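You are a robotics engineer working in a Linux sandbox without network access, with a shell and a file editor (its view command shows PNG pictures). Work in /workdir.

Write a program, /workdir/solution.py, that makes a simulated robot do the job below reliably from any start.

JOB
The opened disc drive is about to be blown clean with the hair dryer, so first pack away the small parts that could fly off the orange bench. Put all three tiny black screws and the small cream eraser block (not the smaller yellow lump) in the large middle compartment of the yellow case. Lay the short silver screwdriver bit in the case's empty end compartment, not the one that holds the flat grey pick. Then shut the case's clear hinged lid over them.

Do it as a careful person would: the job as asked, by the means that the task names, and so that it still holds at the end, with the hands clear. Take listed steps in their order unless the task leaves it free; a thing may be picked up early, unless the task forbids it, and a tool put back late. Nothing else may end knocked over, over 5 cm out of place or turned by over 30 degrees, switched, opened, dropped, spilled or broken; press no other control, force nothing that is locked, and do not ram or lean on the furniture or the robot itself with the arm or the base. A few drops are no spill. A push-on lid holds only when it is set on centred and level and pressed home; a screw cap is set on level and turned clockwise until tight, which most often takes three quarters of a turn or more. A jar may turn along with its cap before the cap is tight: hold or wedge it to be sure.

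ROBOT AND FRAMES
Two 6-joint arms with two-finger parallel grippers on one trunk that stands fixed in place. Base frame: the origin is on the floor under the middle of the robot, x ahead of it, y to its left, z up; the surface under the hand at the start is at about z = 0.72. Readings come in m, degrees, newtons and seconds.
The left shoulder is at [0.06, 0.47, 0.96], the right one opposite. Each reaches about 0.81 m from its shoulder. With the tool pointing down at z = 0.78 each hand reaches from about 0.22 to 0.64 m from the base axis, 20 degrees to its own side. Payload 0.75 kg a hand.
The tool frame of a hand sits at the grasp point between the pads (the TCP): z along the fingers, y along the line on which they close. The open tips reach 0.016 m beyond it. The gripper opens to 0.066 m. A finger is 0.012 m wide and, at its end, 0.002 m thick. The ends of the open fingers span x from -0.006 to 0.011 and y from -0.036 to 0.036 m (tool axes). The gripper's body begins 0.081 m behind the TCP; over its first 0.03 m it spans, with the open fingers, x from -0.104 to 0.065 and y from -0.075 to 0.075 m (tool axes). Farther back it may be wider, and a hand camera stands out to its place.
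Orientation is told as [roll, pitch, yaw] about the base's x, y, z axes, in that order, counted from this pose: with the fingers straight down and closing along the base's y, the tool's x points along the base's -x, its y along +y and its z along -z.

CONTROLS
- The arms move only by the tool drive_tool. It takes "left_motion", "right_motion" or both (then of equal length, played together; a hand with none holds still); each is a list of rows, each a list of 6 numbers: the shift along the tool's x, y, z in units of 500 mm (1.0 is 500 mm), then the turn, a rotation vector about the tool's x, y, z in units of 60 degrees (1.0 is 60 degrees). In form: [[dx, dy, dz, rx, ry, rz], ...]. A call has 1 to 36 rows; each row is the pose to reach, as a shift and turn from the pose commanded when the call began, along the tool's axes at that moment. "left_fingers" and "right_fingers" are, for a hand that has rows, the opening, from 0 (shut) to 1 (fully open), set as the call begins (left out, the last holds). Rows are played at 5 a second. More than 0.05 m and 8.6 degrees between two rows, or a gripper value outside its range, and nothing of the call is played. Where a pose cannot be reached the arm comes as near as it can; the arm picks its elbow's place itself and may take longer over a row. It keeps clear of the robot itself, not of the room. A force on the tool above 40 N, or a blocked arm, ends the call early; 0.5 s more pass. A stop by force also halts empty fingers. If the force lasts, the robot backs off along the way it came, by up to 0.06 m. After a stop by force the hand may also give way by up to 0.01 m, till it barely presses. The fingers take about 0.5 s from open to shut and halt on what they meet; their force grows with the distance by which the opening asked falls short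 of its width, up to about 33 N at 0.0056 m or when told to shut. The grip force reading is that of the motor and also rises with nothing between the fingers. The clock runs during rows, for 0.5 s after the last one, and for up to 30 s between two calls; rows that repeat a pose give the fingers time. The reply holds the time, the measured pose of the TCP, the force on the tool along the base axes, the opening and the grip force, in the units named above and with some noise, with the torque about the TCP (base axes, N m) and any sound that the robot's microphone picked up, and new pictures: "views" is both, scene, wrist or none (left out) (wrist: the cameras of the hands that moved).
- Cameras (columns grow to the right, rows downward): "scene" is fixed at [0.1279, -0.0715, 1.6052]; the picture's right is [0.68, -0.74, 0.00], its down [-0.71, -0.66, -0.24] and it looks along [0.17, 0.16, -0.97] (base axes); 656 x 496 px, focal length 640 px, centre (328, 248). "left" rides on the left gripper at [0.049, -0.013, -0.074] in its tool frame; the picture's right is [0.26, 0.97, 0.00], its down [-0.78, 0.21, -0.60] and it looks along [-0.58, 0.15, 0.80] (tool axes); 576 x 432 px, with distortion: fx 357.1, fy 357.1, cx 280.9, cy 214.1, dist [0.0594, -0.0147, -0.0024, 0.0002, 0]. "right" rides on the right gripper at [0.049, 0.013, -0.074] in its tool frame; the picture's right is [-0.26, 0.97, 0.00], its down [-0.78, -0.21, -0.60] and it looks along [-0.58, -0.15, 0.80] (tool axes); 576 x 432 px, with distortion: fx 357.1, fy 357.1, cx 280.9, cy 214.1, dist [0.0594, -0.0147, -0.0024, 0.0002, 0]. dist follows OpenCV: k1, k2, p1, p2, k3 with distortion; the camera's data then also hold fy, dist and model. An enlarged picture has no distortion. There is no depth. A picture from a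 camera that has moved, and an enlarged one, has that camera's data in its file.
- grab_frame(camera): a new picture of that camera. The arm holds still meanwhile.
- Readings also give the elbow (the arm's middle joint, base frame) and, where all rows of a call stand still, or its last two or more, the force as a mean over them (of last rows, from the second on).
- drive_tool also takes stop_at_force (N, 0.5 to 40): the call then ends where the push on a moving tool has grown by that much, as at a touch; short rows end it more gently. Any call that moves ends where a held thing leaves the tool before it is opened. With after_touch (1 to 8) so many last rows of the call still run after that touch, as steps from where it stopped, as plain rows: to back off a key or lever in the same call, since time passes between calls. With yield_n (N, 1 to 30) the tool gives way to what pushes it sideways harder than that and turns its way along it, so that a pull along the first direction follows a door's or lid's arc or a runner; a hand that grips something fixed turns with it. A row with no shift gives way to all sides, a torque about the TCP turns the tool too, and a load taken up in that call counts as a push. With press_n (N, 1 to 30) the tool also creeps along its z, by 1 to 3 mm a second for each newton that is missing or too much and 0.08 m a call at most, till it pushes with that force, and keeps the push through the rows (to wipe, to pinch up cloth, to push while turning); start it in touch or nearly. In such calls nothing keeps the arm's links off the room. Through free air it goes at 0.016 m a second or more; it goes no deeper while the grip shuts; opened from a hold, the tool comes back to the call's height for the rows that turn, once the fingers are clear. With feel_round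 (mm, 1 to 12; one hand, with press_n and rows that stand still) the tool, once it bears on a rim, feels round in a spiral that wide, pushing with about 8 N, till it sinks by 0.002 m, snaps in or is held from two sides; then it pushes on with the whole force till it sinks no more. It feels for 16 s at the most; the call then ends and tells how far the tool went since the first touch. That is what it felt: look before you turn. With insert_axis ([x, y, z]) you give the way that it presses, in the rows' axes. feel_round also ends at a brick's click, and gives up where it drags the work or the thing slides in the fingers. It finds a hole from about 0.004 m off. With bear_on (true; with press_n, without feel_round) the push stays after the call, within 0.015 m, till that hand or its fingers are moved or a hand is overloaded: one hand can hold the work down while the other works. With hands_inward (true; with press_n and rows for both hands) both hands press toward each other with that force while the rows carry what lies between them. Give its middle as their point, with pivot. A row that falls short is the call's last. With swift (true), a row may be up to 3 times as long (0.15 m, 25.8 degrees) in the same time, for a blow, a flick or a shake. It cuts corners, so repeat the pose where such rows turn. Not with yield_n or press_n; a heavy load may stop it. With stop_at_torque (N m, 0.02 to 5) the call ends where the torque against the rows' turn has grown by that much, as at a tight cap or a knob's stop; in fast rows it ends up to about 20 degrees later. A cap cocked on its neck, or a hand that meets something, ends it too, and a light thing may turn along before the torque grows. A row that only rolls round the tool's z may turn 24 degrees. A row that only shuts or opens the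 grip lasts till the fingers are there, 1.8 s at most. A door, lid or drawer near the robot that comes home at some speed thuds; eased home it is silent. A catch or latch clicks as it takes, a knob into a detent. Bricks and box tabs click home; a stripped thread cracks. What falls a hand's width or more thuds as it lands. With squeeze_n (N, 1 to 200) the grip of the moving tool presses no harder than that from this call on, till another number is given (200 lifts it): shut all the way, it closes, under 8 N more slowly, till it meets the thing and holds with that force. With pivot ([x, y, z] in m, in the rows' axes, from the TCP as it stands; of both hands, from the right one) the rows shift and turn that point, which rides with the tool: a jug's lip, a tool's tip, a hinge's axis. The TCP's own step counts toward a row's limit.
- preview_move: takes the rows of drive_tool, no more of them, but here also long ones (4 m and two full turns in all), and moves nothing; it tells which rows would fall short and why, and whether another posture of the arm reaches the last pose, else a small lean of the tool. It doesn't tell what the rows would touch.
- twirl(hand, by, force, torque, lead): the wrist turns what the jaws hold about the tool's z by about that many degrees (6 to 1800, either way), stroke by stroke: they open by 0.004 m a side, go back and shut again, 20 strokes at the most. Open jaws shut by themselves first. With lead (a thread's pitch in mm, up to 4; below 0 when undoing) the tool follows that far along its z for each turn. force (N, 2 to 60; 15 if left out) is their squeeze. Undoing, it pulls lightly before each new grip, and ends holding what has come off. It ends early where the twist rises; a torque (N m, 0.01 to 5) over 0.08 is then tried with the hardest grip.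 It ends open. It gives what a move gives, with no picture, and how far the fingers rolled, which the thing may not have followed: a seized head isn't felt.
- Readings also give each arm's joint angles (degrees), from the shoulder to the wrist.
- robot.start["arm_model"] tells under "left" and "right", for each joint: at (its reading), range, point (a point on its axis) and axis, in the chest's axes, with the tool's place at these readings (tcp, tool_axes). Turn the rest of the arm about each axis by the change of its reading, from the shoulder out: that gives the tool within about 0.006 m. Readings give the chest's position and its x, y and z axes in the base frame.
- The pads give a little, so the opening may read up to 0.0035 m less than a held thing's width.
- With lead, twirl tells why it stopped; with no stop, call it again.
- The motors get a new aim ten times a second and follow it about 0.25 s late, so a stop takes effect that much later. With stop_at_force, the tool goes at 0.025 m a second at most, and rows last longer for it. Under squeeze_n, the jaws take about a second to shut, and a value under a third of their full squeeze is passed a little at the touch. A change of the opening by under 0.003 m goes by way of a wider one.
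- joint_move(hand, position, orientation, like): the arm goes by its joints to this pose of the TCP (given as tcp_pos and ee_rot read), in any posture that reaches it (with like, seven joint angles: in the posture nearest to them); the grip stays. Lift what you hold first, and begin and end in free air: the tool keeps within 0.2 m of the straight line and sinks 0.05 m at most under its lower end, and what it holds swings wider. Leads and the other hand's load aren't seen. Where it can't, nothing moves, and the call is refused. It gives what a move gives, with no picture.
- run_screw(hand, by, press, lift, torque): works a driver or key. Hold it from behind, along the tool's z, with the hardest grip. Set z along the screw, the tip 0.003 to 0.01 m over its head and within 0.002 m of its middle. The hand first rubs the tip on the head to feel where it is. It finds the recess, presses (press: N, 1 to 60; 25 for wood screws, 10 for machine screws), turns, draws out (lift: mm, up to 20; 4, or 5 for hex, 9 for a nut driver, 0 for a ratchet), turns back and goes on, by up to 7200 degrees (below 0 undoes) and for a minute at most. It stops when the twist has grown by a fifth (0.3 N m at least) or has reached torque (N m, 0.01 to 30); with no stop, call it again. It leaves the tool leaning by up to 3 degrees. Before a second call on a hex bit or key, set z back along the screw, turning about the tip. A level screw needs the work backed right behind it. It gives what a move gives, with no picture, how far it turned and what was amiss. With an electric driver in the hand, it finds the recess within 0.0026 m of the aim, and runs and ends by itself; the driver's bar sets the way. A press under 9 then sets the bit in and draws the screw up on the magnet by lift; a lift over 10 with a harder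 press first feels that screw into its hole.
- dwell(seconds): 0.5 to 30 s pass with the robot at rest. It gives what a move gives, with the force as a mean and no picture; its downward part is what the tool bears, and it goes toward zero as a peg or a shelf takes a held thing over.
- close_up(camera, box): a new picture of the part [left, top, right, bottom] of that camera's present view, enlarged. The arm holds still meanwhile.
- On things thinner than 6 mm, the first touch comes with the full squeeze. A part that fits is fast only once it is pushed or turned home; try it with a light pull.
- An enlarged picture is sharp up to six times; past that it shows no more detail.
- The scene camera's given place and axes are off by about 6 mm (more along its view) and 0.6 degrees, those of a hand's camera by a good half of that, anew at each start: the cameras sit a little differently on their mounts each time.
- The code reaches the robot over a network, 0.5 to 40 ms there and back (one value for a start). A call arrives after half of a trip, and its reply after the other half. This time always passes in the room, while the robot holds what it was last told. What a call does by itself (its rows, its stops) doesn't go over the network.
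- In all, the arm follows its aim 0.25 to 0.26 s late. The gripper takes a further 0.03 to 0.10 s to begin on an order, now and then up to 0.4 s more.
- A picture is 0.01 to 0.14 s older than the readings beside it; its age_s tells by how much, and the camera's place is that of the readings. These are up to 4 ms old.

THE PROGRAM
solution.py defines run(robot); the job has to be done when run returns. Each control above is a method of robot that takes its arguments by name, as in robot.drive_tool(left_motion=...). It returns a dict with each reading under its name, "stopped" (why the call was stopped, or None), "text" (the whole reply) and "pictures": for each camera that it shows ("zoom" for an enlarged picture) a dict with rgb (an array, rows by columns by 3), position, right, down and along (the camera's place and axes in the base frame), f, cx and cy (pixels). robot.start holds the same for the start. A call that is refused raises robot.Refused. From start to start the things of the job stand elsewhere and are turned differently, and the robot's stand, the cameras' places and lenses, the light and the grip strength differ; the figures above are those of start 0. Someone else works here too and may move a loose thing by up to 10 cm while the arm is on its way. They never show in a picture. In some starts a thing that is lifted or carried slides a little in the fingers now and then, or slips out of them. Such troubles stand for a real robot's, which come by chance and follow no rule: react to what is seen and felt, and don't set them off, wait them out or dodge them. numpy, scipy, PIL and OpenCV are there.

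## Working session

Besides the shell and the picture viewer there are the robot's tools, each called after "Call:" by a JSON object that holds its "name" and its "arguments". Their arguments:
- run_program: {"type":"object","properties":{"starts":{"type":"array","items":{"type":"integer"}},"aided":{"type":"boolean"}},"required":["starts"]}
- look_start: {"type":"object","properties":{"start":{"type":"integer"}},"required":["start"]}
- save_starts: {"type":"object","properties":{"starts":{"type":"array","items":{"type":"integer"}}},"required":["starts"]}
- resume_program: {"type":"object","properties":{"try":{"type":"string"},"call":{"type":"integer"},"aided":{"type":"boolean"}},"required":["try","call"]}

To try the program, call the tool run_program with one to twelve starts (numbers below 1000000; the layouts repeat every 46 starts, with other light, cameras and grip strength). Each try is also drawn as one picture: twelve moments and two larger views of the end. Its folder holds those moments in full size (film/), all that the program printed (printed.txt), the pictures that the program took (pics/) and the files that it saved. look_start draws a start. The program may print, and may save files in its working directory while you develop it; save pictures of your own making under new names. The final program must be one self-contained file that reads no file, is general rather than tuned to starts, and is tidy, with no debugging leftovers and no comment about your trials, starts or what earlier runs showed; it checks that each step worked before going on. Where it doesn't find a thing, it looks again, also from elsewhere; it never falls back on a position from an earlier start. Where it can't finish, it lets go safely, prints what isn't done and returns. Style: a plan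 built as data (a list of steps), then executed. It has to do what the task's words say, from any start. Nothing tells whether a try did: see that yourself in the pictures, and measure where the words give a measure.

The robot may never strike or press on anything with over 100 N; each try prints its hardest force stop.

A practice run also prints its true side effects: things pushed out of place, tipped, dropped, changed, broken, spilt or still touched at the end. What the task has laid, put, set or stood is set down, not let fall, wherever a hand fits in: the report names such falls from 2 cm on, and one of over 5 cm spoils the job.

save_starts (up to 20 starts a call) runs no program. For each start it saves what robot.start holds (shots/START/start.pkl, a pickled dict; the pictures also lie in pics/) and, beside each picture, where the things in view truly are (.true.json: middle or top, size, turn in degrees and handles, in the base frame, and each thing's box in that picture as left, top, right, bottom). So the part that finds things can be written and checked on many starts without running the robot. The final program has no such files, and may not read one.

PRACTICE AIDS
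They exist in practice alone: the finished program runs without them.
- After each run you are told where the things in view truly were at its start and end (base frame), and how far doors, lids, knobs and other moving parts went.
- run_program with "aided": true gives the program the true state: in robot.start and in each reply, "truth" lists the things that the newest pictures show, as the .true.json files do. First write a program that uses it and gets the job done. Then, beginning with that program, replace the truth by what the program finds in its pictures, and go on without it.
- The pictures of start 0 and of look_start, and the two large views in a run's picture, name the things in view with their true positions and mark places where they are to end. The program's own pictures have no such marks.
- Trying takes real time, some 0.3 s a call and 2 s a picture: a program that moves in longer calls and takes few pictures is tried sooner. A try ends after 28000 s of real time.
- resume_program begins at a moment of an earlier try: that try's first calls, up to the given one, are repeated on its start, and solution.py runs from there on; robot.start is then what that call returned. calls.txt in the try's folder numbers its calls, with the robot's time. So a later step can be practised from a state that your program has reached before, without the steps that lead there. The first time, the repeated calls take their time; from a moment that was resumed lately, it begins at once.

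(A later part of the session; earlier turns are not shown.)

```bash
cd /workdir && cat parts/50_arm.py parts/60_grips.py
```

```text
# ---------------------------------------------------------------- the arms

UPPER_ARM = np.array([0.06, 0.0, 0.3])
FOREARM = 0.3
HAND_LENGTH = 0.2
MOVING_JOINTS = [0, 1, 3, 4, 5, 6]
DOWN = np.diag([-1.0, 1.0, -1.0])
FRICTION = np.array([0.13, 1.05, 0.25, 0.06, 0.05, 0.05]) * DEG
# Likely errors of the six joint readings, of the camera's mount and of the shoulder's place.
ERROR_SPREAD = np.r_[np.array([1.5, 0.5, 0.5, 3.5, 3.5, 3.5]) * DEG, np.array([3, 3, 6]) * MM, [0.35 * DEG] * 3,
                     np.array([12, 12, 0.3]) * MM]


def forward(joints):
    """Poses of the tool about the shoulder."""
    waist, shoulder, elbow, roll, bend, spin = np.moveaxis(joints, -1, 0)
    upper = turn(2, waist) @ turn(1, shoulder)
    fore = upper @ turn(1, elbow)
    hand = fore @ turn(2, roll) @ turn(1, bend) @ turn(2, spin)
    return pose(upper @ UPPER_ARM + fore[..., 2] * FOREARM + hand[..., 2] * HAND_LENGTH, hand)


def inverse(frames):
    """Joint angles for poses about the shoulder; NaN where they lie too far off."""
    wrist = frames[..., :3, 3] - frames[..., :3, 2] * HAND_LENGTH
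    length, slant = norm(UPPER_ARM), np.arctan2(UPPER_ARM[0], UPPER_ARM[2])
    cosine = (norm(wrist) ** 2 - length ** 2 - FOREARM ** 2) / (2 * length * FOREARM)
    fold = np.arccos(np.where(np.abs(cosine) <= 1, cosine, np.nan))
    waist = np.arctan2(wrist[..., 1], wrist[..., 0])
    shoulder = (np.arctan2(norm(wrist[..., :2]), wrist[..., 2]) - slant
                - np.arctan2(FOREARM * np.sin(fold), length + FOREARM * np.cos(fold)))
    hand = turn(1, -shoulder - fold - slant) @ turn(2, -waist) @ frames[..., :3, :3]
    return np.stack([waist, shoulder, fold + slant, np.arctan2(hand[..., 1, 2], hand[..., 0, 2]),
                     np.arccos(np.clip(hand[..., 2, 2], -1, 1)), np.arctan2(hand[..., 2, 1], -hand[..., 2, 0])], -1)


def row_between(start, frames):
    """Rows of drive_tool that lead from one pose to others."""
    change = invert(start) @ frames
    return np.c_[change[:, :3, 3] / 0.5, Rotation.from_matrix(change[:, :3, :3]).as_rotvec() / (60 * DEG)]


def lag(joints, ways):
    """How far the joints trail their aims when they turn these ways; the shoulder's lag grows with the reach."""
    frame, lags = forward(joints), ways * FRICTION
    reach = norm(frame[:2, 3] - frame[:2, 2] * HAND_LENGTH)
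    lags[1] += (1.3 * lags[1] - 3.2 * DEG) * (reach - 0.43)
    return lags


class Link:
    """The robot, its latest readings and the number of clicks that it has heard."""

    def __init__(self, robot):
        self.robot, self.readings, self.clicks = robot, robot.start, 0

    def call(self, control, **arguments):
        try:
            reply = getattr(self.robot, control)(**arguments)
        except self.robot.Refused as refusal:
            raise Trouble(f"{control} was refused: {refusal}") from refusal
        if "left_tcp_pos" in reply:
            self.readings = reply
        self.clicks += "click" in str(reply.get("heard"))
        return reply

    def picture(self, camera, box=None):
        if box is None:
            return self.call("grab_frame", camera=camera)["pictures"][camera]
        return self.call("close_up", camera=camera, box=box)["pictures"]["zoom"]


class Arm:
    """One arm, with the errors of its readings and the lag of its joints taken out."""

    def __init__(self, link, side):
        self.link, self.side = link, side
        start = link.robot.start
        model = start["arm_model"][side]
        self.shoulder = np.array(model["point"][1]) + start["chest position"]
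        self.limits = np.array(model["range"])[MOVING_JOINTS].T * DEG + [[4 * DEG], [-3 * DEG]]
        self.limits[0, [2, 4]] = 28 * DEG, 15 * DEG
        self.lens = start["pictures"][side]
        self.mount = invert(self.read_pose()) @ camera_of(self.lens)
        self.errors = np.zeros(len(ERROR_SPREAD))
        self.aim, self.gap = self.joints(), self.read("finger_gap")
        self.lead, self.ways = np.zeros(6), np.zeros(6)

    def read(self, name):
        return self.link.readings[f"{self.side}_{name}"]

    def read_pose(self):
        rotation = Rotation.from_euler("xyz", self.read("ee_rot"), degrees=True).as_matrix()
        return pose(self.read("tcp_pos"), rotation @ DOWN)

    def joints(self):
        return inverse(shifted(self.read_pose(), -self.shoulder))

    def tool_at(self, joints, errors=None):
        errors = self.errors if errors is None else errors
        return shifted(forward(joints + errors[:6]), self.shoulder + errors[12:])

    def camera_at(self, joints, errors):
        return self.tool_at(joints, errors) @ self.mount @ nudge(errors[6:12])

    def tool(self):
        return self.tool_at(self.joints())

    def tip(self):
        return tip_of(self.tool())

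    def joints_for(self, frames):
        return wrap(inverse(shifted(frames, -self.shoulder - self.errors[12:])) - self.errors[:6])

    def slack(self, frames):
        """How far each pose keeps the joints from their limits; below zero where it is out of reach."""
        joints = self.joints_for(frames)
        return np.nan_to_num(np.minimum(joints - self.limits[0], self.limits[1] - joints).min(axis=-1), nan=-1.0)

    def look(self, points):
        """A close picture of the points, and the joint angles at which it was taken."""
        whole = View(self.lens, self.camera_at(self.joints(), self.errors))
        picture = self.link.picture(self.side, zoom_box(whole, points))
        joints = inverse(shifted(camera_of(picture) @ invert(self.mount), -self.shoulder))
        view = View(picture, self.camera_at(joints, self.errors))
        view.hide_fingers(self.tool_at(joints), self.read("finger_gap"))
        return view, joints

    def path(self, stations, pace):
        """Poses that take the fingertips in straight lines through the stations, one pace apart."""
        frames, previous = [], self.tool()
        for station in stations:
            first, last = self.joints_for(previous), self.joints_for(station)
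            ends = tip_of(previous), tip_of(station)
            count = int(max(norm(ends[1] - ends[0]) / pace, np.abs(last - first).max() / (6 * DEG))) + 2
            rotations = self.tool_at(np.linspace(first, last, count))[:, :3, :3]
            frames.append(pose_for_tip(np.linspace(*ends, count), rotations)[1:])
            previous = station
        return np.concatenate(frames)

    def drive(self, aims, gap=None, **options):
        """Send joint aims as rows, cutting steps that are too long for one row."""
        aims = np.vstack([self.aim, aims])
        steps = row_between(forward(aims[:-1]), forward(aims[1:]))
        cuts = np.maximum(norm(steps[:, :3]) / 0.09, norm(steps[:, 3:]) / 0.135).astype(int) + 2
        aims = np.vstack([np.linspace(a, b, count)[1:] for a, b, count in zip(aims, aims[1:], cuts)])
        if gap is not None:
            self.gap = gap
            options[f"{self.side}_fingers"] = float(np.clip(gap / FULL_GAP, 0, 1))
        for chunk in np.array_split(aims, -(-len(aims) // 36)):
            options[f"{self.side}_motion"] = row_between(forward(self.aim), forward(chunk)).tolist()
            reply = self.link.call("drive_tool", **options)
            self.aim = chunk[-1]
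            if reply["stopped"] or "out of reach" in reply["text"]:
                self.aim, self.lead, self.ways = self.joints(), np.zeros(6), np.zeros(6)
                raise Trouble(f"the {self.side} arm stopped: {reply['stopped'] or 'out of reach'}")

    def follow(self, path, gap=None, learning=0.4):
        """Move through joint positions, with each aim ahead by the lag that its joint will have."""
        previous, aims = self.joints(), []
        for joints in path:
            ways = np.where(np.abs(joints - previous) > FRICTION / 5, np.sign(joints - previous), self.ways)
            if ways[1] != self.ways[1]:
                aims.append(previous + self.lead + lag(previous, ways))
            aims.append(joints + self.lead + lag(joints, ways))
            self.ways, previous = ways, np.where((joints - previous) * ways > 0, joints, previous)
        self.drive(aims + aims[-1:] * min(len(aims), 3), gap)
        self.lead += learning * np.clip(path[-1] - self.joints(), -1.5 * DEG, 1.5 * DEG)

    def move(self, stations, pace=35 * MM, tolerance=6 * MM, gap=None):
        """Move through free air and correct what is missing at the end."""
        path = self.path(stations, pace)
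        if self.slack(path).min() < -3.5 * DEG:
            raise Trouble(f"the {self.side} arm cannot reach there")
        self.follow(self.joints_for(path), gap)
        for allowed in tolerance + np.array([0, 0, 0, 0.5, 1, 2, 4]) * MM:
            if norm((tip_of(path[-1]) - self.tip()) * [1, 1, 0.6]) < allowed:
                return
            self.follow(self.joints_for(path[-1:]))
        raise Trouble(f"the {self.side} arm does not get to its place")

    def glide(self, stations, pace):
        """Move slowly where the hand may touch something, without making up for what holds it back."""
        path = self.path(stations, pace)
        if self.slack(path).min() < -3.5 * DEG:
            raise Trouble(f"the {self.side} arm cannot reach there")
        self.follow(self.joints_for(path), learning=0)

    def feel_down(self, frame, depth, firmness=3.5 * MM):
        """Go down from a pose in small steps until the fingertips stay behind by that much, then ease off."""
        for sink in np.arange(0, depth + MM, 3 * MM):
            self.glide([shifted(frame, -UP * sink)], 20 * MM)
            if self.tip()[2] > tip_of(frame)[2] - sink + firmness:
                break
        self.follow([self.joints()], learning=0)

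    def set_fingers(self, gap, rows, **options):
        self.drive([self.aim] * rows, gap, **options)

    def holds_something(self):
        return self.gap == 0 and self.read("finger_gap") > 0.35 * MM


@dataclass(eq=False)
class Shot:
    """A view of the case from a hand, the joint angles for it, and the pieces of the rim with their rays."""
    view: View
    joints: np.ndarray
    seen: tuple

    def misses(self, arm, case, errors):
        return rim_misses(arm.camera_at(self.joints, errors), case, *self.seen)


def fit_errors(arm, case, shots, scale):
    arm.errors = robust_fit(lambda errors: np.concatenate([shot.misses(arm, case, errors) for shot in shots]),
                            arm.errors, ERROR_SPREAD, scale)


def refine_errors(arm, case, shots):
    """Trace the rim anew and fit again; returns how many shots bear the result out."""
    for gate, scale in ((2.5 * MM, 1.0), (1.5 * MM, 0.7)):
        for shot in shots:
            shot.view.camera = arm.camera_at(shot.joints, arm.errors)
            shot.seen = trace_rim(shot.view, case, gate)
        fit_errors(arm, case, shots, scale)
    return sum(np.sum(np.abs(shot.misses(arm, case, arm.errors)) < 1) > 25 for shot in shots)


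# ---------------------------------------------------------------- choosing poses and routes

TRAVEL_HEIGHT = 135 * MM
CARRY_HEIGHT = 32 * MM
HOVER = 30 * MM
GRASP_ROOM = 11 * MM
RELEASE_ROOM = 3 * MM


@dataclass(eq=False)
class Grip:
    """A way to hold a part: the angle from its length to the fingers' width, and the hand's lean."""
    arm: Arm
    across: float
    pitch: float
    roll: float
    cost: float


def hand_rotation(yaw, pitch, roll):
    return turn(2, yaw) @ turn(0, roll) @ turn(1, pitch) @ DOWN


def leanings(yaws):
    """Yaw, pitch and roll of all hand orientations to try, and how awkward each is."""
    yaw, pitch, roll = (values.ravel() for values in
                        np.meshgrid(yaws, np.arange(-40, 41, 5) * DEG, np.arange(-20, 21, 5) * DEG))
    return yaw, pitch, roll, ((pitch - 3 * DEG) / (22 * DEG)) ** 2 + (roll / (9 * DEG)) ** 2


def held_width(kind, across):
    return kind.width if abs(np.cos(across)) > 0.7 else kind.length


def backed_off(frames, distance):
    return shifted(frames, -frames[..., :3, 2] * np.asarray(distance)[..., None])


def raised(frames, height, along_tool=False):
    """The poses with the fingertips at least at that height over the bench."""
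    rise = np.maximum(BENCH_Z + height - tip_of(frames)[..., 2], 0)
    return backed_off(frames, rise / -frames[..., 2, 2]) if along_tool else shifted(frames, UP * rise[..., None])


def pose_round(centre, rotation, gap):
    """Poses with the fingers round a part and their lowest corner level with its underside."""
    corner_drop = 5.5 * MM * np.abs(rotation[..., 2, 0]) + (gap / 2 + MM) * np.abs(rotation[..., 2, 1])
    shift = -6 * MM * rotation[..., 2] / rotation[..., 2:, 2]
    shift[..., 2] = corner_drop - PART_HEIGHT / 2
    return pose_for_tip(centre + shift, rotation)


def grasp_pose(part, across, pitch, roll):
    gap = held_width(part.kind, np.ravel(across)[0]) + GRASP_ROOM
    return pose_round(part.centre, hand_rotation(part.yaw + across, pitch, roll), gap)


def pose_costs(arm, room, stations, gap, costs, wanted):
    """Costs of pose sequences with tight reach and tight room added; infinite where they fail or come too dear."""
    slack = arm.slack(stations).min(axis=0)
    costs = costs + (np.abs(arm.joints_for(stations[0])[:, 5]) / (160 * DEG)) ** 4
    costs = np.where(slack > 0, costs + 2 * np.maximum(1 - slack / (7 * DEG), 0) ** 2, np.inf)
    total = np.full(len(costs), np.inf)
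    for batch in np.array_split(np.argsort(costs), len(costs) // 60 + 1):
        if not costs[batch[0]] < total.min() + 1:
            break
        free = room.clearance(stations[:, batch], gap).min(axis=0)
        total[batch] = np.where(free > 0, costs[batch] + 4 * np.maximum(1 - free / wanted, 0) ** 2, np.inf)
    return total


def plan_releases(arm, room, kind, across, spot, lean=None):
    """Poses that lay a held part on a spot of the case's floor, best first, and their costs."""
    target = room.case @ pose([spot[0] * MM, spot[1] * MM, FLOOR + PART_HEIGHT / 2], turn(2, spot[2] * DEG))
    turns = np.arange(0, 360, 15 if kind is SCREW else 180) * DEG
    yaw, pitch, roll, costs = leanings(yaw_of(target) + across + turns)
    dip = np.zeros_like(yaw)
    if lean is not None and kind is not SCREW:
        tilt = np.hypot(pitch - lean[0], roll - lean[1])
        costs, dip = costs + (tilt / (15 * DEG)) ** 2, np.sin(tilt) * kind.length / 2
    gap = held_width(kind, across) + RELEASE_ROOM
    drops = np.arange(2.5, 14, 1.5)[:, None] * MM
    lowest = pose_round(target[:3, 3], hand_rotation(yaw, pitch, roll), gap)
    frames = shifted(lowest, UP * drops[..., None]).reshape(-1, 4, 4)
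    costs = np.where(drops > dip + MM, costs + drops / (3 * MM), np.inf).ravel()
    stations = np.array([frames, raised(frames, CARRY_HEIGHT), raised(frames, TRAVEL_HEIGHT)])
    costs = pose_costs(arm, room, stations, gap, costs, 2 * MM)
    order = np.argsort(costs)[:np.isfinite(costs).sum()]
    return frames[order], costs[order]


def plan_grip(arms, room, part, spot, tried=()):
    """The best grip with which one arm can both take the part and lay it on the spot."""
    grips = []
    for arm, first in itertools.product(arms, (0, np.pi / 2) if part.kind is ERASER else (0,)):
        across, pitch, roll, costs = leanings(first + np.arange(0, 360, 15 if part.kind is SCREW else 180) * DEG)
        frames = grasp_pose(part, across, pitch, roll)
        for frame in tried:
            costs = costs + 3 * (frames[:, :3, 0] @ frame[:3, 0] > 0.7)
        stations = np.array([frames, backed_off(frames, HOVER / 2), raised(frames, TRAVEL_HEIGHT, True)])
        costs = pose_costs(arm, room, stations, held_width(part.kind, first) + GRASP_ROOM, costs, 5 * MM)
        costs += first / 3 + 4 * norm(part.centre - arm.shoulder)
        for k in np.argsort(costs)[:1 if part.kind is SCREW else 8]:
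            if np.isfinite(costs[k]):
                laying = plan_releases(arm, room, part.kind, across[k], spot, (pitch[k], roll[k]))[1]
                grips += [Grip(arm, across[k], pitch[k], roll[k], costs[k] + cost) for cost in laying[:1]]
    if not grips:
        raise Trouble(f"no arm can take the {part.kind.name} where it lies")
    return min(grips, key=lambda grip: grip.cost)


def behind_lid(case, angle, rotations, distance):
    """Poses of the shut hand at a distance from the back of the lid, with the fingertips near its free edge."""
    lid, contact = lid_frame(case, angle), np.array([0, 62 * MM, 2 * MM + distance])
    points = (hand_points(0) - TIP) @ np.swapaxes(lid[:3, :3].T @ rotations, -1, -2)
    over_lid = (points[..., 1] + contact[1] < LID_BLOCK[1, 1]) & (np.abs(points[..., 0]) < LID_BLOCK[1, 0])
    overlap = np.where(over_lid, -points[..., 2], 0).max(axis=-1)
    return pose_for_tip(carry(lid, contact) + overlap[:, None] * lid[:3, 2], rotations)


def plan_lid_push(arms, room):
    """The arm that swings the lid shut most easily, and its poses from behind the lid down to the rim."""
    yaw, pitch, roll, costs = leanings(yaw_of(room.case) + np.arange(0, 360, 15) * DEG)
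    rotations = hand_rotation(yaw, pitch, roll)
    arcs = np.array([behind_lid(room.case, room.lid_angle, rotations, 16 * MM)]
                    + [behind_lid(room.case, angle, rotations, 0) for angle in np.linspace(room.lid_angle, 0, 12)])
    approach, pressed = np.array([arcs[0], raised(arcs[0], TRAVEL_HEIGHT)]), shifted(arcs[-1:], -UP * 15 * MM)
    costs = np.array([pose_costs(arm, room, approach, 0, np.where(
        arm.slack(np.vstack([arcs, pressed])).min(axis=0) > DEG, costs, np.inf), 6 * MM) for arm in arms])
    if not np.isfinite(costs.min()):
        raise Trouble("no arm can get behind the lid")
    side, best = np.unravel_index(costs.argmin(), costs.shape)
    return arms[side], arcs[:, best]


def choose_route(arm, room, routes, gap):
    """The first of the routes with ample room, or else the roomiest one; None if all are blocked."""
    best_spare, best = -np.inf, None
    for route in routes:
        if arm.slack(np.array(route)).min() < -3 * DEG:
            continue
        frames = arm.path(route, 8 * MM)
        if arm.slack(frames).min() < -3 * DEG:
            continue
        tips = tip_of(frames)
        from_start = norm(tips - arm.tip())
        free = room.clearance(frames, gap)
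        spare = (free - np.minimum(np.minimum(from_start, norm(tips - tips[-1])) / 4, 9 * MM)).min()
        if spare >= 0:
            return route
        if spare > best_spare and (free[from_start > 20 * MM] > -MM).all():
            best_spare, best = spare, route
    return best


def high_routes(start, goal):
    """Ways for an empty hand over everything on the bench."""
    for out, back in itertools.product((False, True), repeat=2):
        yield [raised(start, TRAVEL_HEIGHT, out), raised(goal, TRAVEL_HEIGHT, back), goal]


def leaned_into_reach(arm, frame):
    """The pose, with the fingers pointing as far outward as the arm needs to get their tips there."""
    tip = tip_of(frame)
    axis = unit(np.cross(tip - arm.shoulder, UP))
    frames = pose_for_tip(tip, Rotation.from_rotvec(np.arange(0, 31, 3)[:, None] * DEG * axis).as_matrix() @ frame[:3, :3])
    return frames[np.argmax(arm.slack(frames) > 2 * DEG)]


def low_routes(arm, case, goal):
    """Ways close over the bench and round the lid, so that a part that slips cannot fall far.

    Those that come in straight from the case's front go first, as they cross no other compartment.
    """
    detours = [[]]
    for x, front, back in itertools.product((-160, -110, 100), (55, 10), (-120, -180)):
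        corners = [(0, back), (x, back), (x, front)]
        detours += [corners[k:] for k in range(3) if corners[k:] not in detours]
    first, last = arm.joints(), arm.joints_for(goal)
    for entry in ([(carry(invert(case), tip_of(goal))[0] / MM, 55)], []):
        lines = [np.array([arm.tip(), *(carry(case, [x * MM, y * MM, CARRY_HEIGHT]) for x, y in detour + entry),
                           tip_of(goal)]) for detour in detours]
        for line in sorted(lines, key=lambda points: norm(np.diff(points, axis=0)).sum()):
            covered = np.cumsum(norm(np.diff(line[:-1], axis=0)))[:, None]
            turned = arm.tool_at(first + covered / covered[-1:] * (last - first))
            yield [leaned_into_reach(arm, frame) for frame in pose_for_tip(line[1:-1], turned[:, :3, :3])] + [goal]


def viewpoints(arm, target):
    """Poses from which the hand camera sees a point between the open fingers, and the ways toward the camera."""
    yaw, pitch, roll, _ = leanings(np.arange(0, 360, 15) * DEG)
    rotations = hand_rotation(yaw, pitch, roll)
    toward = -rotations @ arm.mount[:3, 2]
    to_tip = rotations @ (TIP - arm.mount[:3, 3])
    distance = (BENCH_Z + TRAVEL_HEIGHT - target[2] - to_tip[:, 2]) / np.maximum(toward[:, 2], 0.1)
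    frames = pose_for_tip(target + toward * distance[:, None] + to_tip, rotations)
    usable = ((toward[:, 2] > 0.68) & (arm.slack(frames) > 14 * DEG) & (np.hypot(pitch, roll) < 33 * DEG)
              & (tip_of(frames)[:, 0] > TRUNK_BLOCK[1, 0] + 60 * MM)
              & (np.abs(backed_off(frames, HAND_LENGTH)[:, 1, 3]) < 0.38))
    return frames[usable], toward[usable]


def spread_out(features, first, count):
    """Indices of rows that lie far from each other."""
    chosen = [first]
    while len(chosen) < count:
        chosen.append(int(np.min([norm(features - features[k]) for k in chosen], axis=0).argmax()))
    return chosen
```

```bash
cd /workdir && cat parts/70_job.py parts/40_room.py
```

```text
# ---------------------------------------------------------------- the job

WORK_MIDDLE, WORK_HALF = (0.45, 0.0), (0.27, 0.46)
SEARCH_RADIUS = 0.4


class Job:
    def __init__(self, robot):
        self.link = Link(robot)
        self.arms = {side: Arm(self.link, side) for side in ("left", "right")}
        self.scene_fix = None
        self.room = None
        self.parts = []
        self.missed = []
        self.tried = []

    # ---- moving about

    def travel(self, arm, goal, gap, tolerance=6 * MM):
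        """Take the empty hand to a pose; the fingers are set once they are well above the bench."""
        routes = list(high_routes(arm.tool(), goal))
        route = choose_route(arm, self.room, routes, min(gap, arm.gap)) if self.room else routes[0]
        if route is None:
            raise Trouble(f"the {arm.side} hand has no free way")
        if norm(tip_of(route[0]) - arm.tip()) > 12 * MM:
            arm.move(route[:1], 20 * MM, 12 * MM)
        if norm(tip_of(route[1]) - tip_of(goal)) > MM:
            arm.move(route[1:2], gap=gap)
            arm.move([goal], 20 * MM, tolerance)
        else:
            arm.move([goal], tolerance=tolerance, gap=gap)

    def park(self, but=None):
        for arm in self.arms.values():
            home = pose([0.28, 0.4 * np.sign(arm.shoulder[1]), 0.98], DOWN)
            if arm is not but and norm(arm.tip() - tip_of(home)) > 40 * MM:
                self.travel(arm, home, FULL_GAP, 20 * MM)

    def carry_over(self, arm, goals, width):
        """Carry a held part to above the first of the poses to which a way is free; returns that pose."""
        for goal in goals:
            route = choose_route(arm, self.room, low_routes(arm, self.room.case, raised(goal, CARRY_HEIGHT)), width)
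            if route:
                for station in route:
                    arm.move([station], 20 * MM, 4 * MM)
                return goal
        raise Trouble(f"the {arm.side} hand has no free way with its load")

    # ---- looking

    def scene_view(self, box=None):
        picture = self.link.picture("scene", box)
        return View(picture, (np.eye(4) if self.scene_fix is None else self.scene_fix) @ camera_of(picture))

    def locate_case(self, whole):
        """The case and a close view of it; the first time, the camera's place is corrected to make it lie level."""
        guess = spot_case(whole)
        if guess is None:
            raise Trouble("the yellow case is not in view")
        close = self.scene_view(zoom_box(whole, square_round(guess[:3, 3], 85 * MM)))
        first = self.scene_fix is None
        spread = np.r_[20 * MM, 20 * MM, np.array([20 * MM, 0.6 * DEG, 0.6 * DEG]) * (1 if first else 0.01), 5 * DEG]
        fits = [fit_case(close, guess @ pose(rotation=turn(2, angle)), spread, 10 * MM, np.arange(-4, 5, 2) * DEG)
                for angle in (0, np.pi)]
        found, pieces = max(fits, key=lambda fit: len(fit[1]))
        if len(pieces) < 40:
            raise Trouble("the rim of the case does not show")
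        case = on_bench(found[:2, 3], yaw_of(found))
        if first:
            self.scene_fix = case @ invert(found)
            whole.camera, close.camera = self.scene_fix @ whole.camera, self.scene_fix @ close.camera
        return case, close

    def bench_views(self, whole, case):
        """Enlarged views that cover the bench round the case."""
        size = np.array(whole.rgb.shape[1::-1])
        count = int(whole.pixel_size(case[:3, 3]) / (0.65 * MM)) + 1
        points = carry(on_bench(WORK_MIDDLE), plane_grid(*WORK_HALF, 20 * MM, 0)).reshape(-1, 3)
        tiles = np.unique(whole.project(points[norm(points - case[:3, 3]) < SEARCH_RADIUS]) * count // size, axis=0)
        boxes = [np.r_[np.maximum(tile * size / count - 4, 0), np.minimum((tile + 1) * size / count + 4, size)]
                 for tile in tiles if 0 <= tile.min() and tile.max() < count]
        return [self.scene_view([int(edge) for edge in box]) for box in boxes]

    def survey(self):
        """Map the bench with both arms out of the way."""
        self.park()
        whole = self.scene_view()
        case, close = self.locate_case(whole)
        lid_view = self.scene_view(zoom_box(whole, lid_corners(case, *np.arange(0, 181, 30) * DEG)))
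        patch = Patch(self.bench_views(whole, case), on_bench(WORK_MIDDLE), *WORK_HALF, 0.5 * MM)
        self.room = Room(case, measure_lid(lid_view, case), patch, whole)
        self.parts = parts_beside(patch, case) + parts_inside(close, case)

    def calibrate(self, side):
        """Find the errors of an arm's readings from views of the case's rim."""
        arm, case, shots = self.arms[side], self.room.case, []
        arm.errors = np.zeros_like(arm.errors)
        frames, _ = viewpoints(arm, case[:3, 3])
        if len(frames) < 6:
            raise Trouble(f"the {side} camera cannot get near the case")
        joints = arm.joints_for(frames)
        chosen = spread_out(joints * [2, 2, 1, 2, 2, 1], int(np.abs(joints[:, 5]).argmin()), 6)
        for k in sorted(chosen, key=lambda k: -joints[k, 5]):
            self.travel(arm, frames[k], FULL_GAP, 15 * MM)
            view, angles = arm.look(square_round(case[:3, 3], 85 * MM))
            found, pieces = fit_case(view, case, np.r_[[30 * MM] * 3, [6 * DEG] * 3], 55 * MM,
                                     np.arange(-14, 15, 2) * DEG, np.arange(0.91, 1.1, 0.03))
            if len(pieces) > 25:
                shots.append(Shot(view, angles, trace_rim(view, found, MM)))
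                fit_errors(arm, case, shots, 2.0)
        if len(shots) < 5 or refine_errors(arm, case, shots) < 5:
            raise Trouble(f"the {side} camera's views of the case do not agree")
        self.park()
        if norm(self.locate_case(self.scene_view())[0][:3, 3] - case[:3, 3]) > 3 * MM:
            raise Trouble("the case has moved meanwhile")

    def look_from_hand(self, arm, frame, target):
        """Add what a hand camera sees round a point to the known parts."""
        self.park(but=arm)
        self.travel(arm, frame, FULL_GAP, 15 * MM)
        view, _ = arm.look(square_round(target, 90 * MM))
        found = parts_beside(Patch([view], on_bench(target), 0.12, 0.12, 0.3 * MM), self.room.case)
        if norm(target - self.room.case[:3, 3]) < MM:
            found += parts_inside(view, self.room.case)
        self.parts = without_doubles(self.parts + found)

    def lookouts(self, target, count):
        """Arms and poses for looks at a point, the first from straight above."""
        options = [(arm, frame, toward) for arm in self.arms.values() for frame, toward in zip(*viewpoints(arm, target))
                   if toward[2] > 0.8]
        ways = np.array([toward for _, _, toward in options])
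        for k in spread_out(ways, int(ways[:, 2].argmax()), count) if options else ():
            yield *options[k][:2], target

    def search(self, enough, widely):
        """Look into the case with the hands, and then over the bench round it, until enough has been seen."""
        middle = self.room.case[:3, 3]
        targets = carry(on_bench(WORK_MIDDLE), plane_grid(0.15, 0.3, 0.15, 0)).reshape(-1, 3) if widely else ()
        targets = sorted((target for target in targets if not self.room.is_built_up(target)),
                         key=lambda target: norm(target - middle))
        for lookout in itertools.chain(self.lookouts(middle, 3), *(self.lookouts(target, 1) for target in targets)):
            if enough():
                return
            with suppress(Trouble):
                self.look_from_hand(*lookout)

    def find_again(self, arm, part):
        """The part as the hand camera sees it from close by."""
        half = part.kind.length / 2 + 25 * MM
        view, _ = arm.look(square_round(part.centre, half))
        patch = Patch([view], on_bench(part.centre), half + 10 * MM, half + 10 * MM, 0.2 * MM, part.in_case)
        found = [other for other in patch.parts() if other.kind is part.kind
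                 and norm(other.centre - part.centre) < (5 * MM if part.in_case else 14 * MM)
                 and (part.kind is SCREW or abs(wrap(other.yaw - part.yaw, np.pi)) < 15 * DEG)]
        if not found:
            self.missed.append(part)
            raise Trouble(f"the {part.kind.name} is not where it was seen")
        return min(found, key=lambda other: norm(other.centre - part.centre))

    def sight_case(self, arm):
        """The case as the hand camera sees it from close by."""
        view, _ = arm.look(carry(self.room.case, CASE_CORNERS))
        inside = Patch([view], shifted(self.room.case, UP * (RIM - PART_HEIGHT / 2)), 62 * MM, 34 * MM, MM)
        bench_showing = np.sum((inside.morph(inside.tint, cv2.MORPH_OPEN, 6 * MM) > 0.26) & inside.clear)
        view.clear[:] = 1
        spread = np.r_[2 * MM, 2 * MM, 0.5 * MM, 0.2 * DEG, 0.2 * DEG, 1.5 * DEG]
        found, pieces = refine_case(view, self.room.case, spread, trace_rim(view, self.room.case, 4 * MM))
        if len(pieces) < 8 or bench_showing > 250:
            raise Trouble("the case is not where it was seen")
        return found

    # ---- handling a part

    def check_hold(self, part, grip):
        width, gap = held_width(part.kind, grip.across), grip.arm.read("finger_gap")
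        if not grip.arm.holds_something() or not width - 4.5 * MM < gap < width + 3 * MM:
            raise Trouble(f"the {part.kind.name} is not properly in the fingers")

    def reach_for(self, part, grip):
        """Set the open fingers down round a part; returns the pose in which they touch the surface."""
        arm, gap = grip.arm, held_width(part.kind, grip.across) + GRASP_ROOM
        grasp = grasp_pose(part, grip.across, grip.pitch, grip.roll)
        self.tried.append(grasp)
        self.park(but=arm)
        self.travel(arm, backed_off(grasp, HOVER), gap, 3 * MM)
        seen = self.find_again(arm, part)
        seen.yaw = part.yaw + (part.kind is not SCREW) * wrap(seen.yaw - part.yaw, np.pi)
        grasp = grasp_pose(seen, grip.across, grip.pitch, grip.roll)
        arm.move([backed_off(grasp, 13 * MM)], 6 * MM, 2 * MM)
        arm.move([shifted(grasp, UP * 4 * MM)], 3 * MM, 1.5 * MM)
        arm.feel_down(grasp, 6 * MM)
        return shifted(grasp, UP * np.clip(arm.tip()[2] - tip_of(grasp)[2], -MM, 2.5 * MM))

    def lay(self, part, grip, spot):
        arm, width = grip.arm, held_width(part.kind, grip.across)
        releases, _ = plan_releases(arm, self.room, part.kind, grip.across, spot, (grip.pitch, grip.roll))
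        release = self.carry_over(arm, releases[:12], width)
        self.check_hold(part, grip)
        release = self.sight_case(arm) @ invert(self.room.case) @ release
        arm.move([raised(release, RIM + 6 * MM)], 5 * MM, 1.2 * MM)
        arm.glide([release], 3 * MM)
        if norm((arm.tip() - tip_of(release))[:2]) > 6 * MM or arm.tip()[2] > BENCH_Z + RIM + 3 * MM:
            raise Trouble(f"the {part.kind.name} does not go into its compartment")
        arm.set_fingers(width + RELEASE_ROOM, 4)
        arm.glide([raised(release, CARRY_HEIGHT)], 4 * MM)

    def put_back(self, arm, grasp):
        """Set down what the fingers hold, if possible where it came from."""
        width = arm.read("finger_gap")
        with suppress(Trouble):
            if norm(arm.tip() - tip_of(grasp)) > 50 * MM:
                arm.move([raised(arm.tool(), CARRY_HEIGHT)], 6 * MM)
                self.carry_over(arm, [raised(grasp, CARRY_HEIGHT, True)], width)
            arm.move([backed_off(grasp, 8 * MM)], 6 * MM)
        with suppress(Trouble):
            arm.feel_down(arm.tool(), arm.tip()[2] - BENCH_Z)
        arm.set_fingers(width + GRASP_ROOM / 2, 4)

    def transfer(self, part, spot):
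        self.room.take_out(part)
        grip = plan_grip(self.arms.values(), self.room, part, spot, self.tried)
        grasp = self.reach_for(part, grip)
        try:
            grip.arm.set_fingers(0, 6, squeeze_n=part.kind.squeeze)
            grip.arm.move([raised(grasp, CARRY_HEIGHT, True)], 6 * MM, 4 * MM)
            self.check_hold(part, grip)
            self.lay(part, grip, spot)
        except Trouble:
            if grip.arm.holds_something():
                self.put_back(grip.arm, grasp)
            raise

    # ---- the steps

    def loose(self, kind):
        """Parts that are still to be packed, the surest first, without those that close looks have ruled out."""
        parts = [part for part in self.parts if part.kind is kind and not part.packed
                 and sum(map(part.matches, self.missed)) < 3]
        return sorted(parts, key=lambda part: part.doubt)

    def signs(self, kind, number):
        """Two signs that so many parts are packed: they show in their compartment, and they lie nowhere else."""
        packed = sum(part.kind is kind and part.packed for part in self.parts)
        return packed >= number, len(self.loose(kind)) <= len(kind.spots) - number

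    def pack(self, kind, number):
        self.search(lambda: self.loose(kind) or all(self.signs(kind, number)), widely=True)
        if not all(self.signs(kind, number)):
            if not self.loose(kind):
                raise Trouble(f"no {kind.name} is to be seen")
            self.transfer(self.loose(kind)[0], kind.spots[number - 1])
            self.survey()
            self.search(lambda: self.signs(kind, number)[0], widely=False)
            if not any(self.signs(kind, number)):
                raise Trouble(f"the {kind.name} is not in its compartment")
        self.tried = []

    def check_contents(self, *kinds):
        for kind in kinds:
            if not any(self.signs(kind, len(kind.spots))):
                self.pack(kind, len(kind.spots))

    def shut_lid(self):
        arm, arc = plan_lid_push(list(self.arms.values()), self.room)
        self.park(but=arm)
        self.travel(arm, arc[0], 0, 3 * MM)
        clicks, self.room.lid_angle = self.link.clicks, 0.0
        arm.glide(arc[1:], 5 * MM)
        for firmness in (4 * MM, 10 * MM):
            if self.link.clicks == clicks:
                arm.feel_down(arc[-1], 15 * MM, firmness)
        caught = self.link.clicks > clicks or arm.tip()[2] < tip_of(arc[-1])[2] + 4 * MM
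        arm.glide([raised(arc[-1], 45 * MM)], 5 * MM)
        self.survey()
        if not caught or self.room.lid_angle > 12 * DEG:
            raise Trouble("the lid has not caught")


@dataclass(frozen=True)
class Step:
    what: str
    action: Callable
    arguments: tuple = ()
    tries: int = 3


PLAN = [
    Step("map the bench", Job.survey),
    Step("calibrate the left arm", Job.calibrate, ("left",)),
    Step("calibrate the right arm", Job.calibrate, ("right",)),
    Step("put the first screw in the middle compartment", Job.pack, (SCREW, 1), tries=6),
    Step("put the second screw in the middle compartment", Job.pack, (SCREW, 2), tries=6),
    Step("put the third screw in the middle compartment", Job.pack, (SCREW, 3), tries=6),
    Step("put the eraser in the middle compartment", Job.pack, (ERASER, 1), tries=6),
    Step("lay the bit in the empty end compartment", Job.pack, (BIT, 1), tries=6),
    Step("check that no part is left out", Job.check_contents, (SCREW, ERASER, BIT)),
    Step("shut the lid", Job.shut_lid),
    Step("take the hands clear", Job.park),
]


def carry_out(job, step):
    """Whether the step worked; after each failure the arms withdraw and the bench is mapped anew."""
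    for _ in range(step.tries):
        try:
            step.action(job, *step.arguments)
            return True
        except Trouble as trouble:
            print(f"Could not {step.what} at this attempt: {trouble}.")
        with suppress(Trouble):
            job.survey()
    return False


def run(robot):
    job = Job(robot)
    for number, step in enumerate(PLAN):
        if not carry_out(job, step):
            print("Not done: " + "; ".join(left.what for left in PLAN[number:]) + ".")
            return
    print("The screws, the eraser and the bit are packed and the lid is shut.")
# ---------------------------------------------------------------- what the hand must keep clear of

# Walls, dividers and ribs of the case.
CASE_BLOCKS = np.array([[[-66.7, -38.5, 0], [-57.1, 39, 18]], [[57.1, -38.5, 0], [66.7, 39, 18]],
                        [[-66.7, 32.9, 0], [66.7, 39, 18]], [[-66.7, -44, 0], [66.7, -34.9, 18]],
                        [[-36.5, -35, 0], [-34.5, 33, 15]], [[22.5, -35, 0], [24.5, 33, 15]],
                        [[-17, -7, 0], [-8, 28, 6]], [[0, -6, 0], [15.5, 8, 6]]]) * MM
# The plate that carries the robot's arms.
TRUNK_BLOCK = np.array([[-0.3, -0.7, 0.0], [0.18, 0.7, 0.835]])


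class Room:
    """The case, its lid and a map of all else on the bench: narrow things count as low, broad ones as tall."""

    def __init__(self, case, lid_angle, patch, view):
        self.case, self.lid_angle = case, lid_angle
        self.origin, self.step = patch.grid[0, 0, :2], patch.step
        self.low = patch.morph((patch.tint < 0.12) & patch.clear, cv2.MORPH_OPEN, 1.5 * MM).astype(np.uint8)
        for outline in (carry(case, CASE_CORNERS), carry(lid_frame(case, lid_angle), block_points(LID_BLOCK, 1))):
            self.erase(view.ground(view.project(outline), BENCH_Z))
        self.tall = patch.morph(self.low, cv2.MORPH_OPEN, 22 * MM).astype(np.uint8)
        self.measure()

    def cells(self, points):
        return np.rint((points[..., :2] - self.origin) / self.step).astype(np.int32)

    def erase(self, points):
        hull = cv2.convexHull(self.cells(points))
        cv2.fillConvexPoly(self.low, hull, 0)
        cv2.polylines(self.low, [hull], True, 0, round(7 * MM / self.step))

    def measure(self):
        self.layers = [(height, (cv2.distanceTransform(1 - mask, cv2.DIST_L2, 3)
                                 - cv2.distanceTransform(mask, cv2.DIST_L2, 3)) * self.step)
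                       for height, mask in ((9 * MM, self.low), (55 * MM, self.tall))]

    def is_built_up(self, point):
        column, row = self.cells(point)
        return self.tall[row, column] > 0

    def take_out(self, part):
        corners = np.array(list(itertools.product((-0.5, 0.5), (-0.5, 0.5), (0,))))
        self.erase(carry(on_bench(part.centre, part.yaw), corners * [part.kind.length, part.kind.width, 0]))
        self.measure()

    def clearance(self, frames, gap):
        """The free space round the hand in each of its poses; that round its body counts for less."""
        shape = hand_points(gap)
        points = shape @ np.swapaxes(frames[..., :3, :3], -1, -2) + frames[..., None, :3, 3]
        free = np.where(shape[:, 2] < -10 * MM, points[..., 2] - BENCH_Z - 3 * MM, 1.0)
        near = points[..., 2] < TRUNK_BLOCK[1, 2] + 30 * MM
        points = points[near]
        spaces = [free[near], block_distance(points, TRUNK_BLOCK) - 12 * MM]
        in_case = carry(invert(self.case), points)
        spaces += [block_distance(in_case, block) for block in CASE_BLOCKS]
        in_lid = carry(invert(lid_frame(self.case, self.lid_angle)), points)
        spaces.append(block_distance(in_lid, LID_BLOCK) - 2 * MM)
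        column, row = np.clip(self.cells(points), 0, np.array(self.low.shape[::-1]) - 1).T
        spaces += [np.maximum(distance[row, column], points[:, 2] - BENCH_Z - height) + MM
                   for height, distance in self.layers]
        free[near] = np.min(spaces, axis=0)
        return (free * np.where(shape[:, 2] < -70 * MM, 0.6, 1)).min(axis=-1)
```

```bash
cd /workdir && ls runs | tail -20 && cat dev/wrap.py && cat dev/build.sh && cat dev/replay.py
```

```text
004_start0
005_start0
005_start1
005_start2
006_start0
006_start2
007_start2
008_start0
008_start3
009_start0
010_start0
011_start0
012_start3
012_start41
013_start47
013_start49
013_start87


# ================= dev wrapper
import pickle, sys, time, traceback, functools
np.set_printoptions(precision=2, suppress=True, linewidth=200)
LOG = []
TXT = open('dev.txt', 'w') if __name__ != 'devsrc' else sys.stdout
def say(*a):
    print(len(LOG) - 1, *a, file=TXT); TXT.flush()
def strip(r):
    r = dict(r); r['pictures'] = {c: {k: v for k, v in p.items() if k != 'rgb'} for c, p in r.get('pictures', {}).items()}; return r
class Recorder:
    def __init__(s, robot):
        s._r = robot; s.start = robot.start; s.Refused = robot.Refused; LOG.append(['start', {}, strip(robot.start), {}])
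    def __getattr__(s, name):
        def f(**kw):
            r = getattr(s._r, name)(**kw); LOG.append([name, kw, strip(r), {}])
            ex = [l for l in r['text'].split('\n') if not l.startswith(('left_', 'right_', 'chest', 'clock', 'left joints', 'right joints', 'truth', 'taken')) and 'times; it has' not in l]
            if ex or r['stopped']: say('   !!', r['stopped'], ex)
            return r
        return f
def hook(owner, name, after):
    f = owner[name] if isinstance(owner, dict) else getattr(owner, name)
    @functools.wraps(f)
    def g(*a, **k):
        t = time.process_time(); r = f(*a, **k); g.dt = time.process_time() - t
        try: after(r, *a, **k)
        except Exception: say('hook', name, traceback.format_exc())
        return r
    if isinstance(owner, dict): owner[name] = g
    else: setattr(owner, name, g)
G = globals()
def _look(r, arm, pts, *a, **k): LOG[-1][3].update(camera=r[0].camera, tool=arm.tool_at(r[1]), gap=arm.read('finger_gap'), joints=r[1], by=sys._getframe(2).f_code.co_name, side=arm.side, points=pts, case=JOB[0].room.case if JOB and JOB[0].room else None)
hook(Arm, 'look', _look)
hook(Job, 'scene_view', lambda r, j, *a, **k: LOG[-1][3].update(camera=r.camera, by=sys._getframe(2).f_code.co_name))
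JOB = []
hook(Job, '__init__', lambda r, j, *a: JOB.append(j))
hook(Arm, 'follow', lambda r, arm, path, gap=None, learning=.4: LOG[-1][3].update(side=arm.side, path=np.array(path), aim=arm.aim, q=arm.joints(), ways=arm.ways, tip=arm.tip(), lead=arm.lead.copy(), press=not learning, err=(arm.tip() - tip_of(arm.tool_at(path[-1]))) / MM, by=sys._getframe(2).f_code.co_name + '/' + sys._getframe(3).f_code.co_name))
def _cal(n, arm, case, shots):
    e = arm.errors; say('cal', arm.side, e[:6] / DEG, e[6:9] / MM, e[9:12] / DEG, e[12:] / MM, n, [(len(s.seen[0]), round(float(np.sqrt(np.mean(s.misses(arm, case, e) ** 2))), 2)) for s in shots]); LOG[-1][3].update(errors=e)
hook(G, 'refine_errors', _cal)
def _pp(j, p): return p.kind.name[0] + ('+' if p.packed else '?' if p.in_case else '') + '(%d,%d|%.2f)' % (*((carry(invert(j.room.case), p.centre) if p.in_case else p.centre)[:2] / MM), p.doubt)
def _sur(r, j):
    say('survey', j.room.case[:2, 3] / MM, round(yaw_of(j.room.case) / DEG, 1), 'lid', round(j.room.lid_angle / DEG), *[_pp(j, p) for p in j.parts]); LOG[-1][3].update(case=j.room.case, fix=j.scene_fix)
hook(Job, 'survey', _sur)
hook(Job, 'look_from_hand', lambda r, j, arm, f, t: say('  handlook', arm.side, t[:2] / MM, *[_pp(j, p) for p in j.parts]))
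hook(Job, 'find_again', lambda r, j, arm, p: (say('  seen', p.kind.name, (r.centre - p.centre)[:2] / MM, round(wrap(r.yaw - p.yaw, np.pi) / DEG, 1)), LOG[-1][3].update(kind=p.kind.name, centre=r.centre, yaw=r.yaw)))
hook(Job, 'sight_case', lambda r, j, arm: say('  case off', (invert(j.room.case) @ r)[:3, 3] / MM, round(yaw_of(invert(j.room.case) @ r) / DEG, 1)))
hook(Job, 'check_hold', lambda r, j, part, g: say('  holds', g.arm.read('finger_gap'), 'z', round((g.arm.tip()[2] - BENCH_Z) / MM)))
hook(Arm, 'feel_down', lambda r, arm, f, *a, **k: say('  touch', (arm.tip() - tip_of(f)) / MM))
def _glide(r, arm, st, pace):
    if pace < 10 * MM: c = invert(JOB[0].room.case); say('  glide', carry(c, tip_of(st[-1])) / MM, 'err', c[:3, :3] @ (arm.tip() - tip_of(st[-1])) / MM)
hook(Arm, 'glide', _glide)
hook(G, 'plan_grip', lambda g, arms, room, p, *a: say('grip', p.kind.name, p.centre[:2] / MM, g.arm.side, np.array([g.across, g.pitch, g.roll]) / DEG, round(g.cost, 1), 't', round(plan_grip.dt, 1)))
hook(G, 'plan_lid_push', lambda r, arms, room: say('lid', r[0].side, (invert(room.case) @ r[1][0])[:3, [0, 2]].T.ravel(), 't', round(plan_lid_push.dt, 1)))
hook(Trouble, '__init__', lambda r, t, msg: say('TROUBLE', msg))
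PLAN = [Step(s.what, getattr(Job, s.action.__name__), s.arguments, s.tries) for s in PLAN]
_run = G.get('run')
def run(robot):
    try:
        (G.get('trial') or _run)(Recorder(robot))
    except Exception:
        say(traceback.format_exc()); print(traceback.format_exc()[-400:])
    finally:
        if __name__ != 'devsrc': pickle.dump(LOG, open('log.pkl', 'wb'))
cd /workdir; cat parts/*.py > src.py
if [ "$1" = final ]; then cp src.py solution.py; else cat src.py dev/wrap.py $1 > solution.py; fi
"""load(run) -> log with pictures; module(extra) -> program namespace with dev hooks; Replay(run) -> robot feeding logged replies"""
import pickle,glob,cv2,numpy as np,types,sys,os
def rundir(run): return sorted(glob.glob(f'/workdir/runs/{run}'))[0] if not run.startswith('/') else run
def picture(run,i,c,L):
    p=dict(L[i][2]['pictures'][c]);p['rgb']=cv2.imread(picfile(run,i,c,L))[...,::-1].copy();return p
def picfile(run,i,c,L): return sorted(glob.glob(f'{rundir(run)}/pics/*_{c}.png'),key=lambda f:int(os.path.basename(f).split('_')[0]))[sum(c in e[2]['pictures'] for e in L[:i])]
def load(run): return pickle.load(open(rundir(run)+'/log.pkl','rb'))
def module(*extra,wrap=True):
    src=''.join(open(f).read() for f in sorted(glob.glob('/workdir/parts/*.py')))+(open('/workdir/dev/wrap.py').read() if wrap else '')+''.join(open(e).read() for e in extra)
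    fn=f'/tmp/devsrc{os.getpid()}.py';open(fn,'w').write(src);m=types.ModuleType('devsrc');sys.modules['devsrc']=m;exec(compile(src,fn,'exec'),m.__dict__);return m
class End(BaseException): pass
class Replay:
    class Refused(Exception): pass
    def __init__(s,run,until=None):
        s.run=run;s.L=load(run);s.i=0;s.until=until or len(s.L)-1;s.start=s.reply(0)
    def reply(s,i):
        r=dict(s.L[i][2]);r['pictures']={c:picture(s.run,i,c,s.L) for c in r['pictures']};return r
    def __getattr__(s,name):
        def f(**kw):
            s.i+=1
            if s.i>s.until or s.L[s.i][0]!=name: raise End(s.i,name)
            return s.reply(s.i)
        return f
def view(m,run,i,L):
    c=next(iter(L[i][2]['pictures']));x=L[i][3];v=m.View(picture(run,i,c,L),x['camera'])
    if 'tool' in x: v.hide_fingers(x['tool'],x['gap'])
    return v
```

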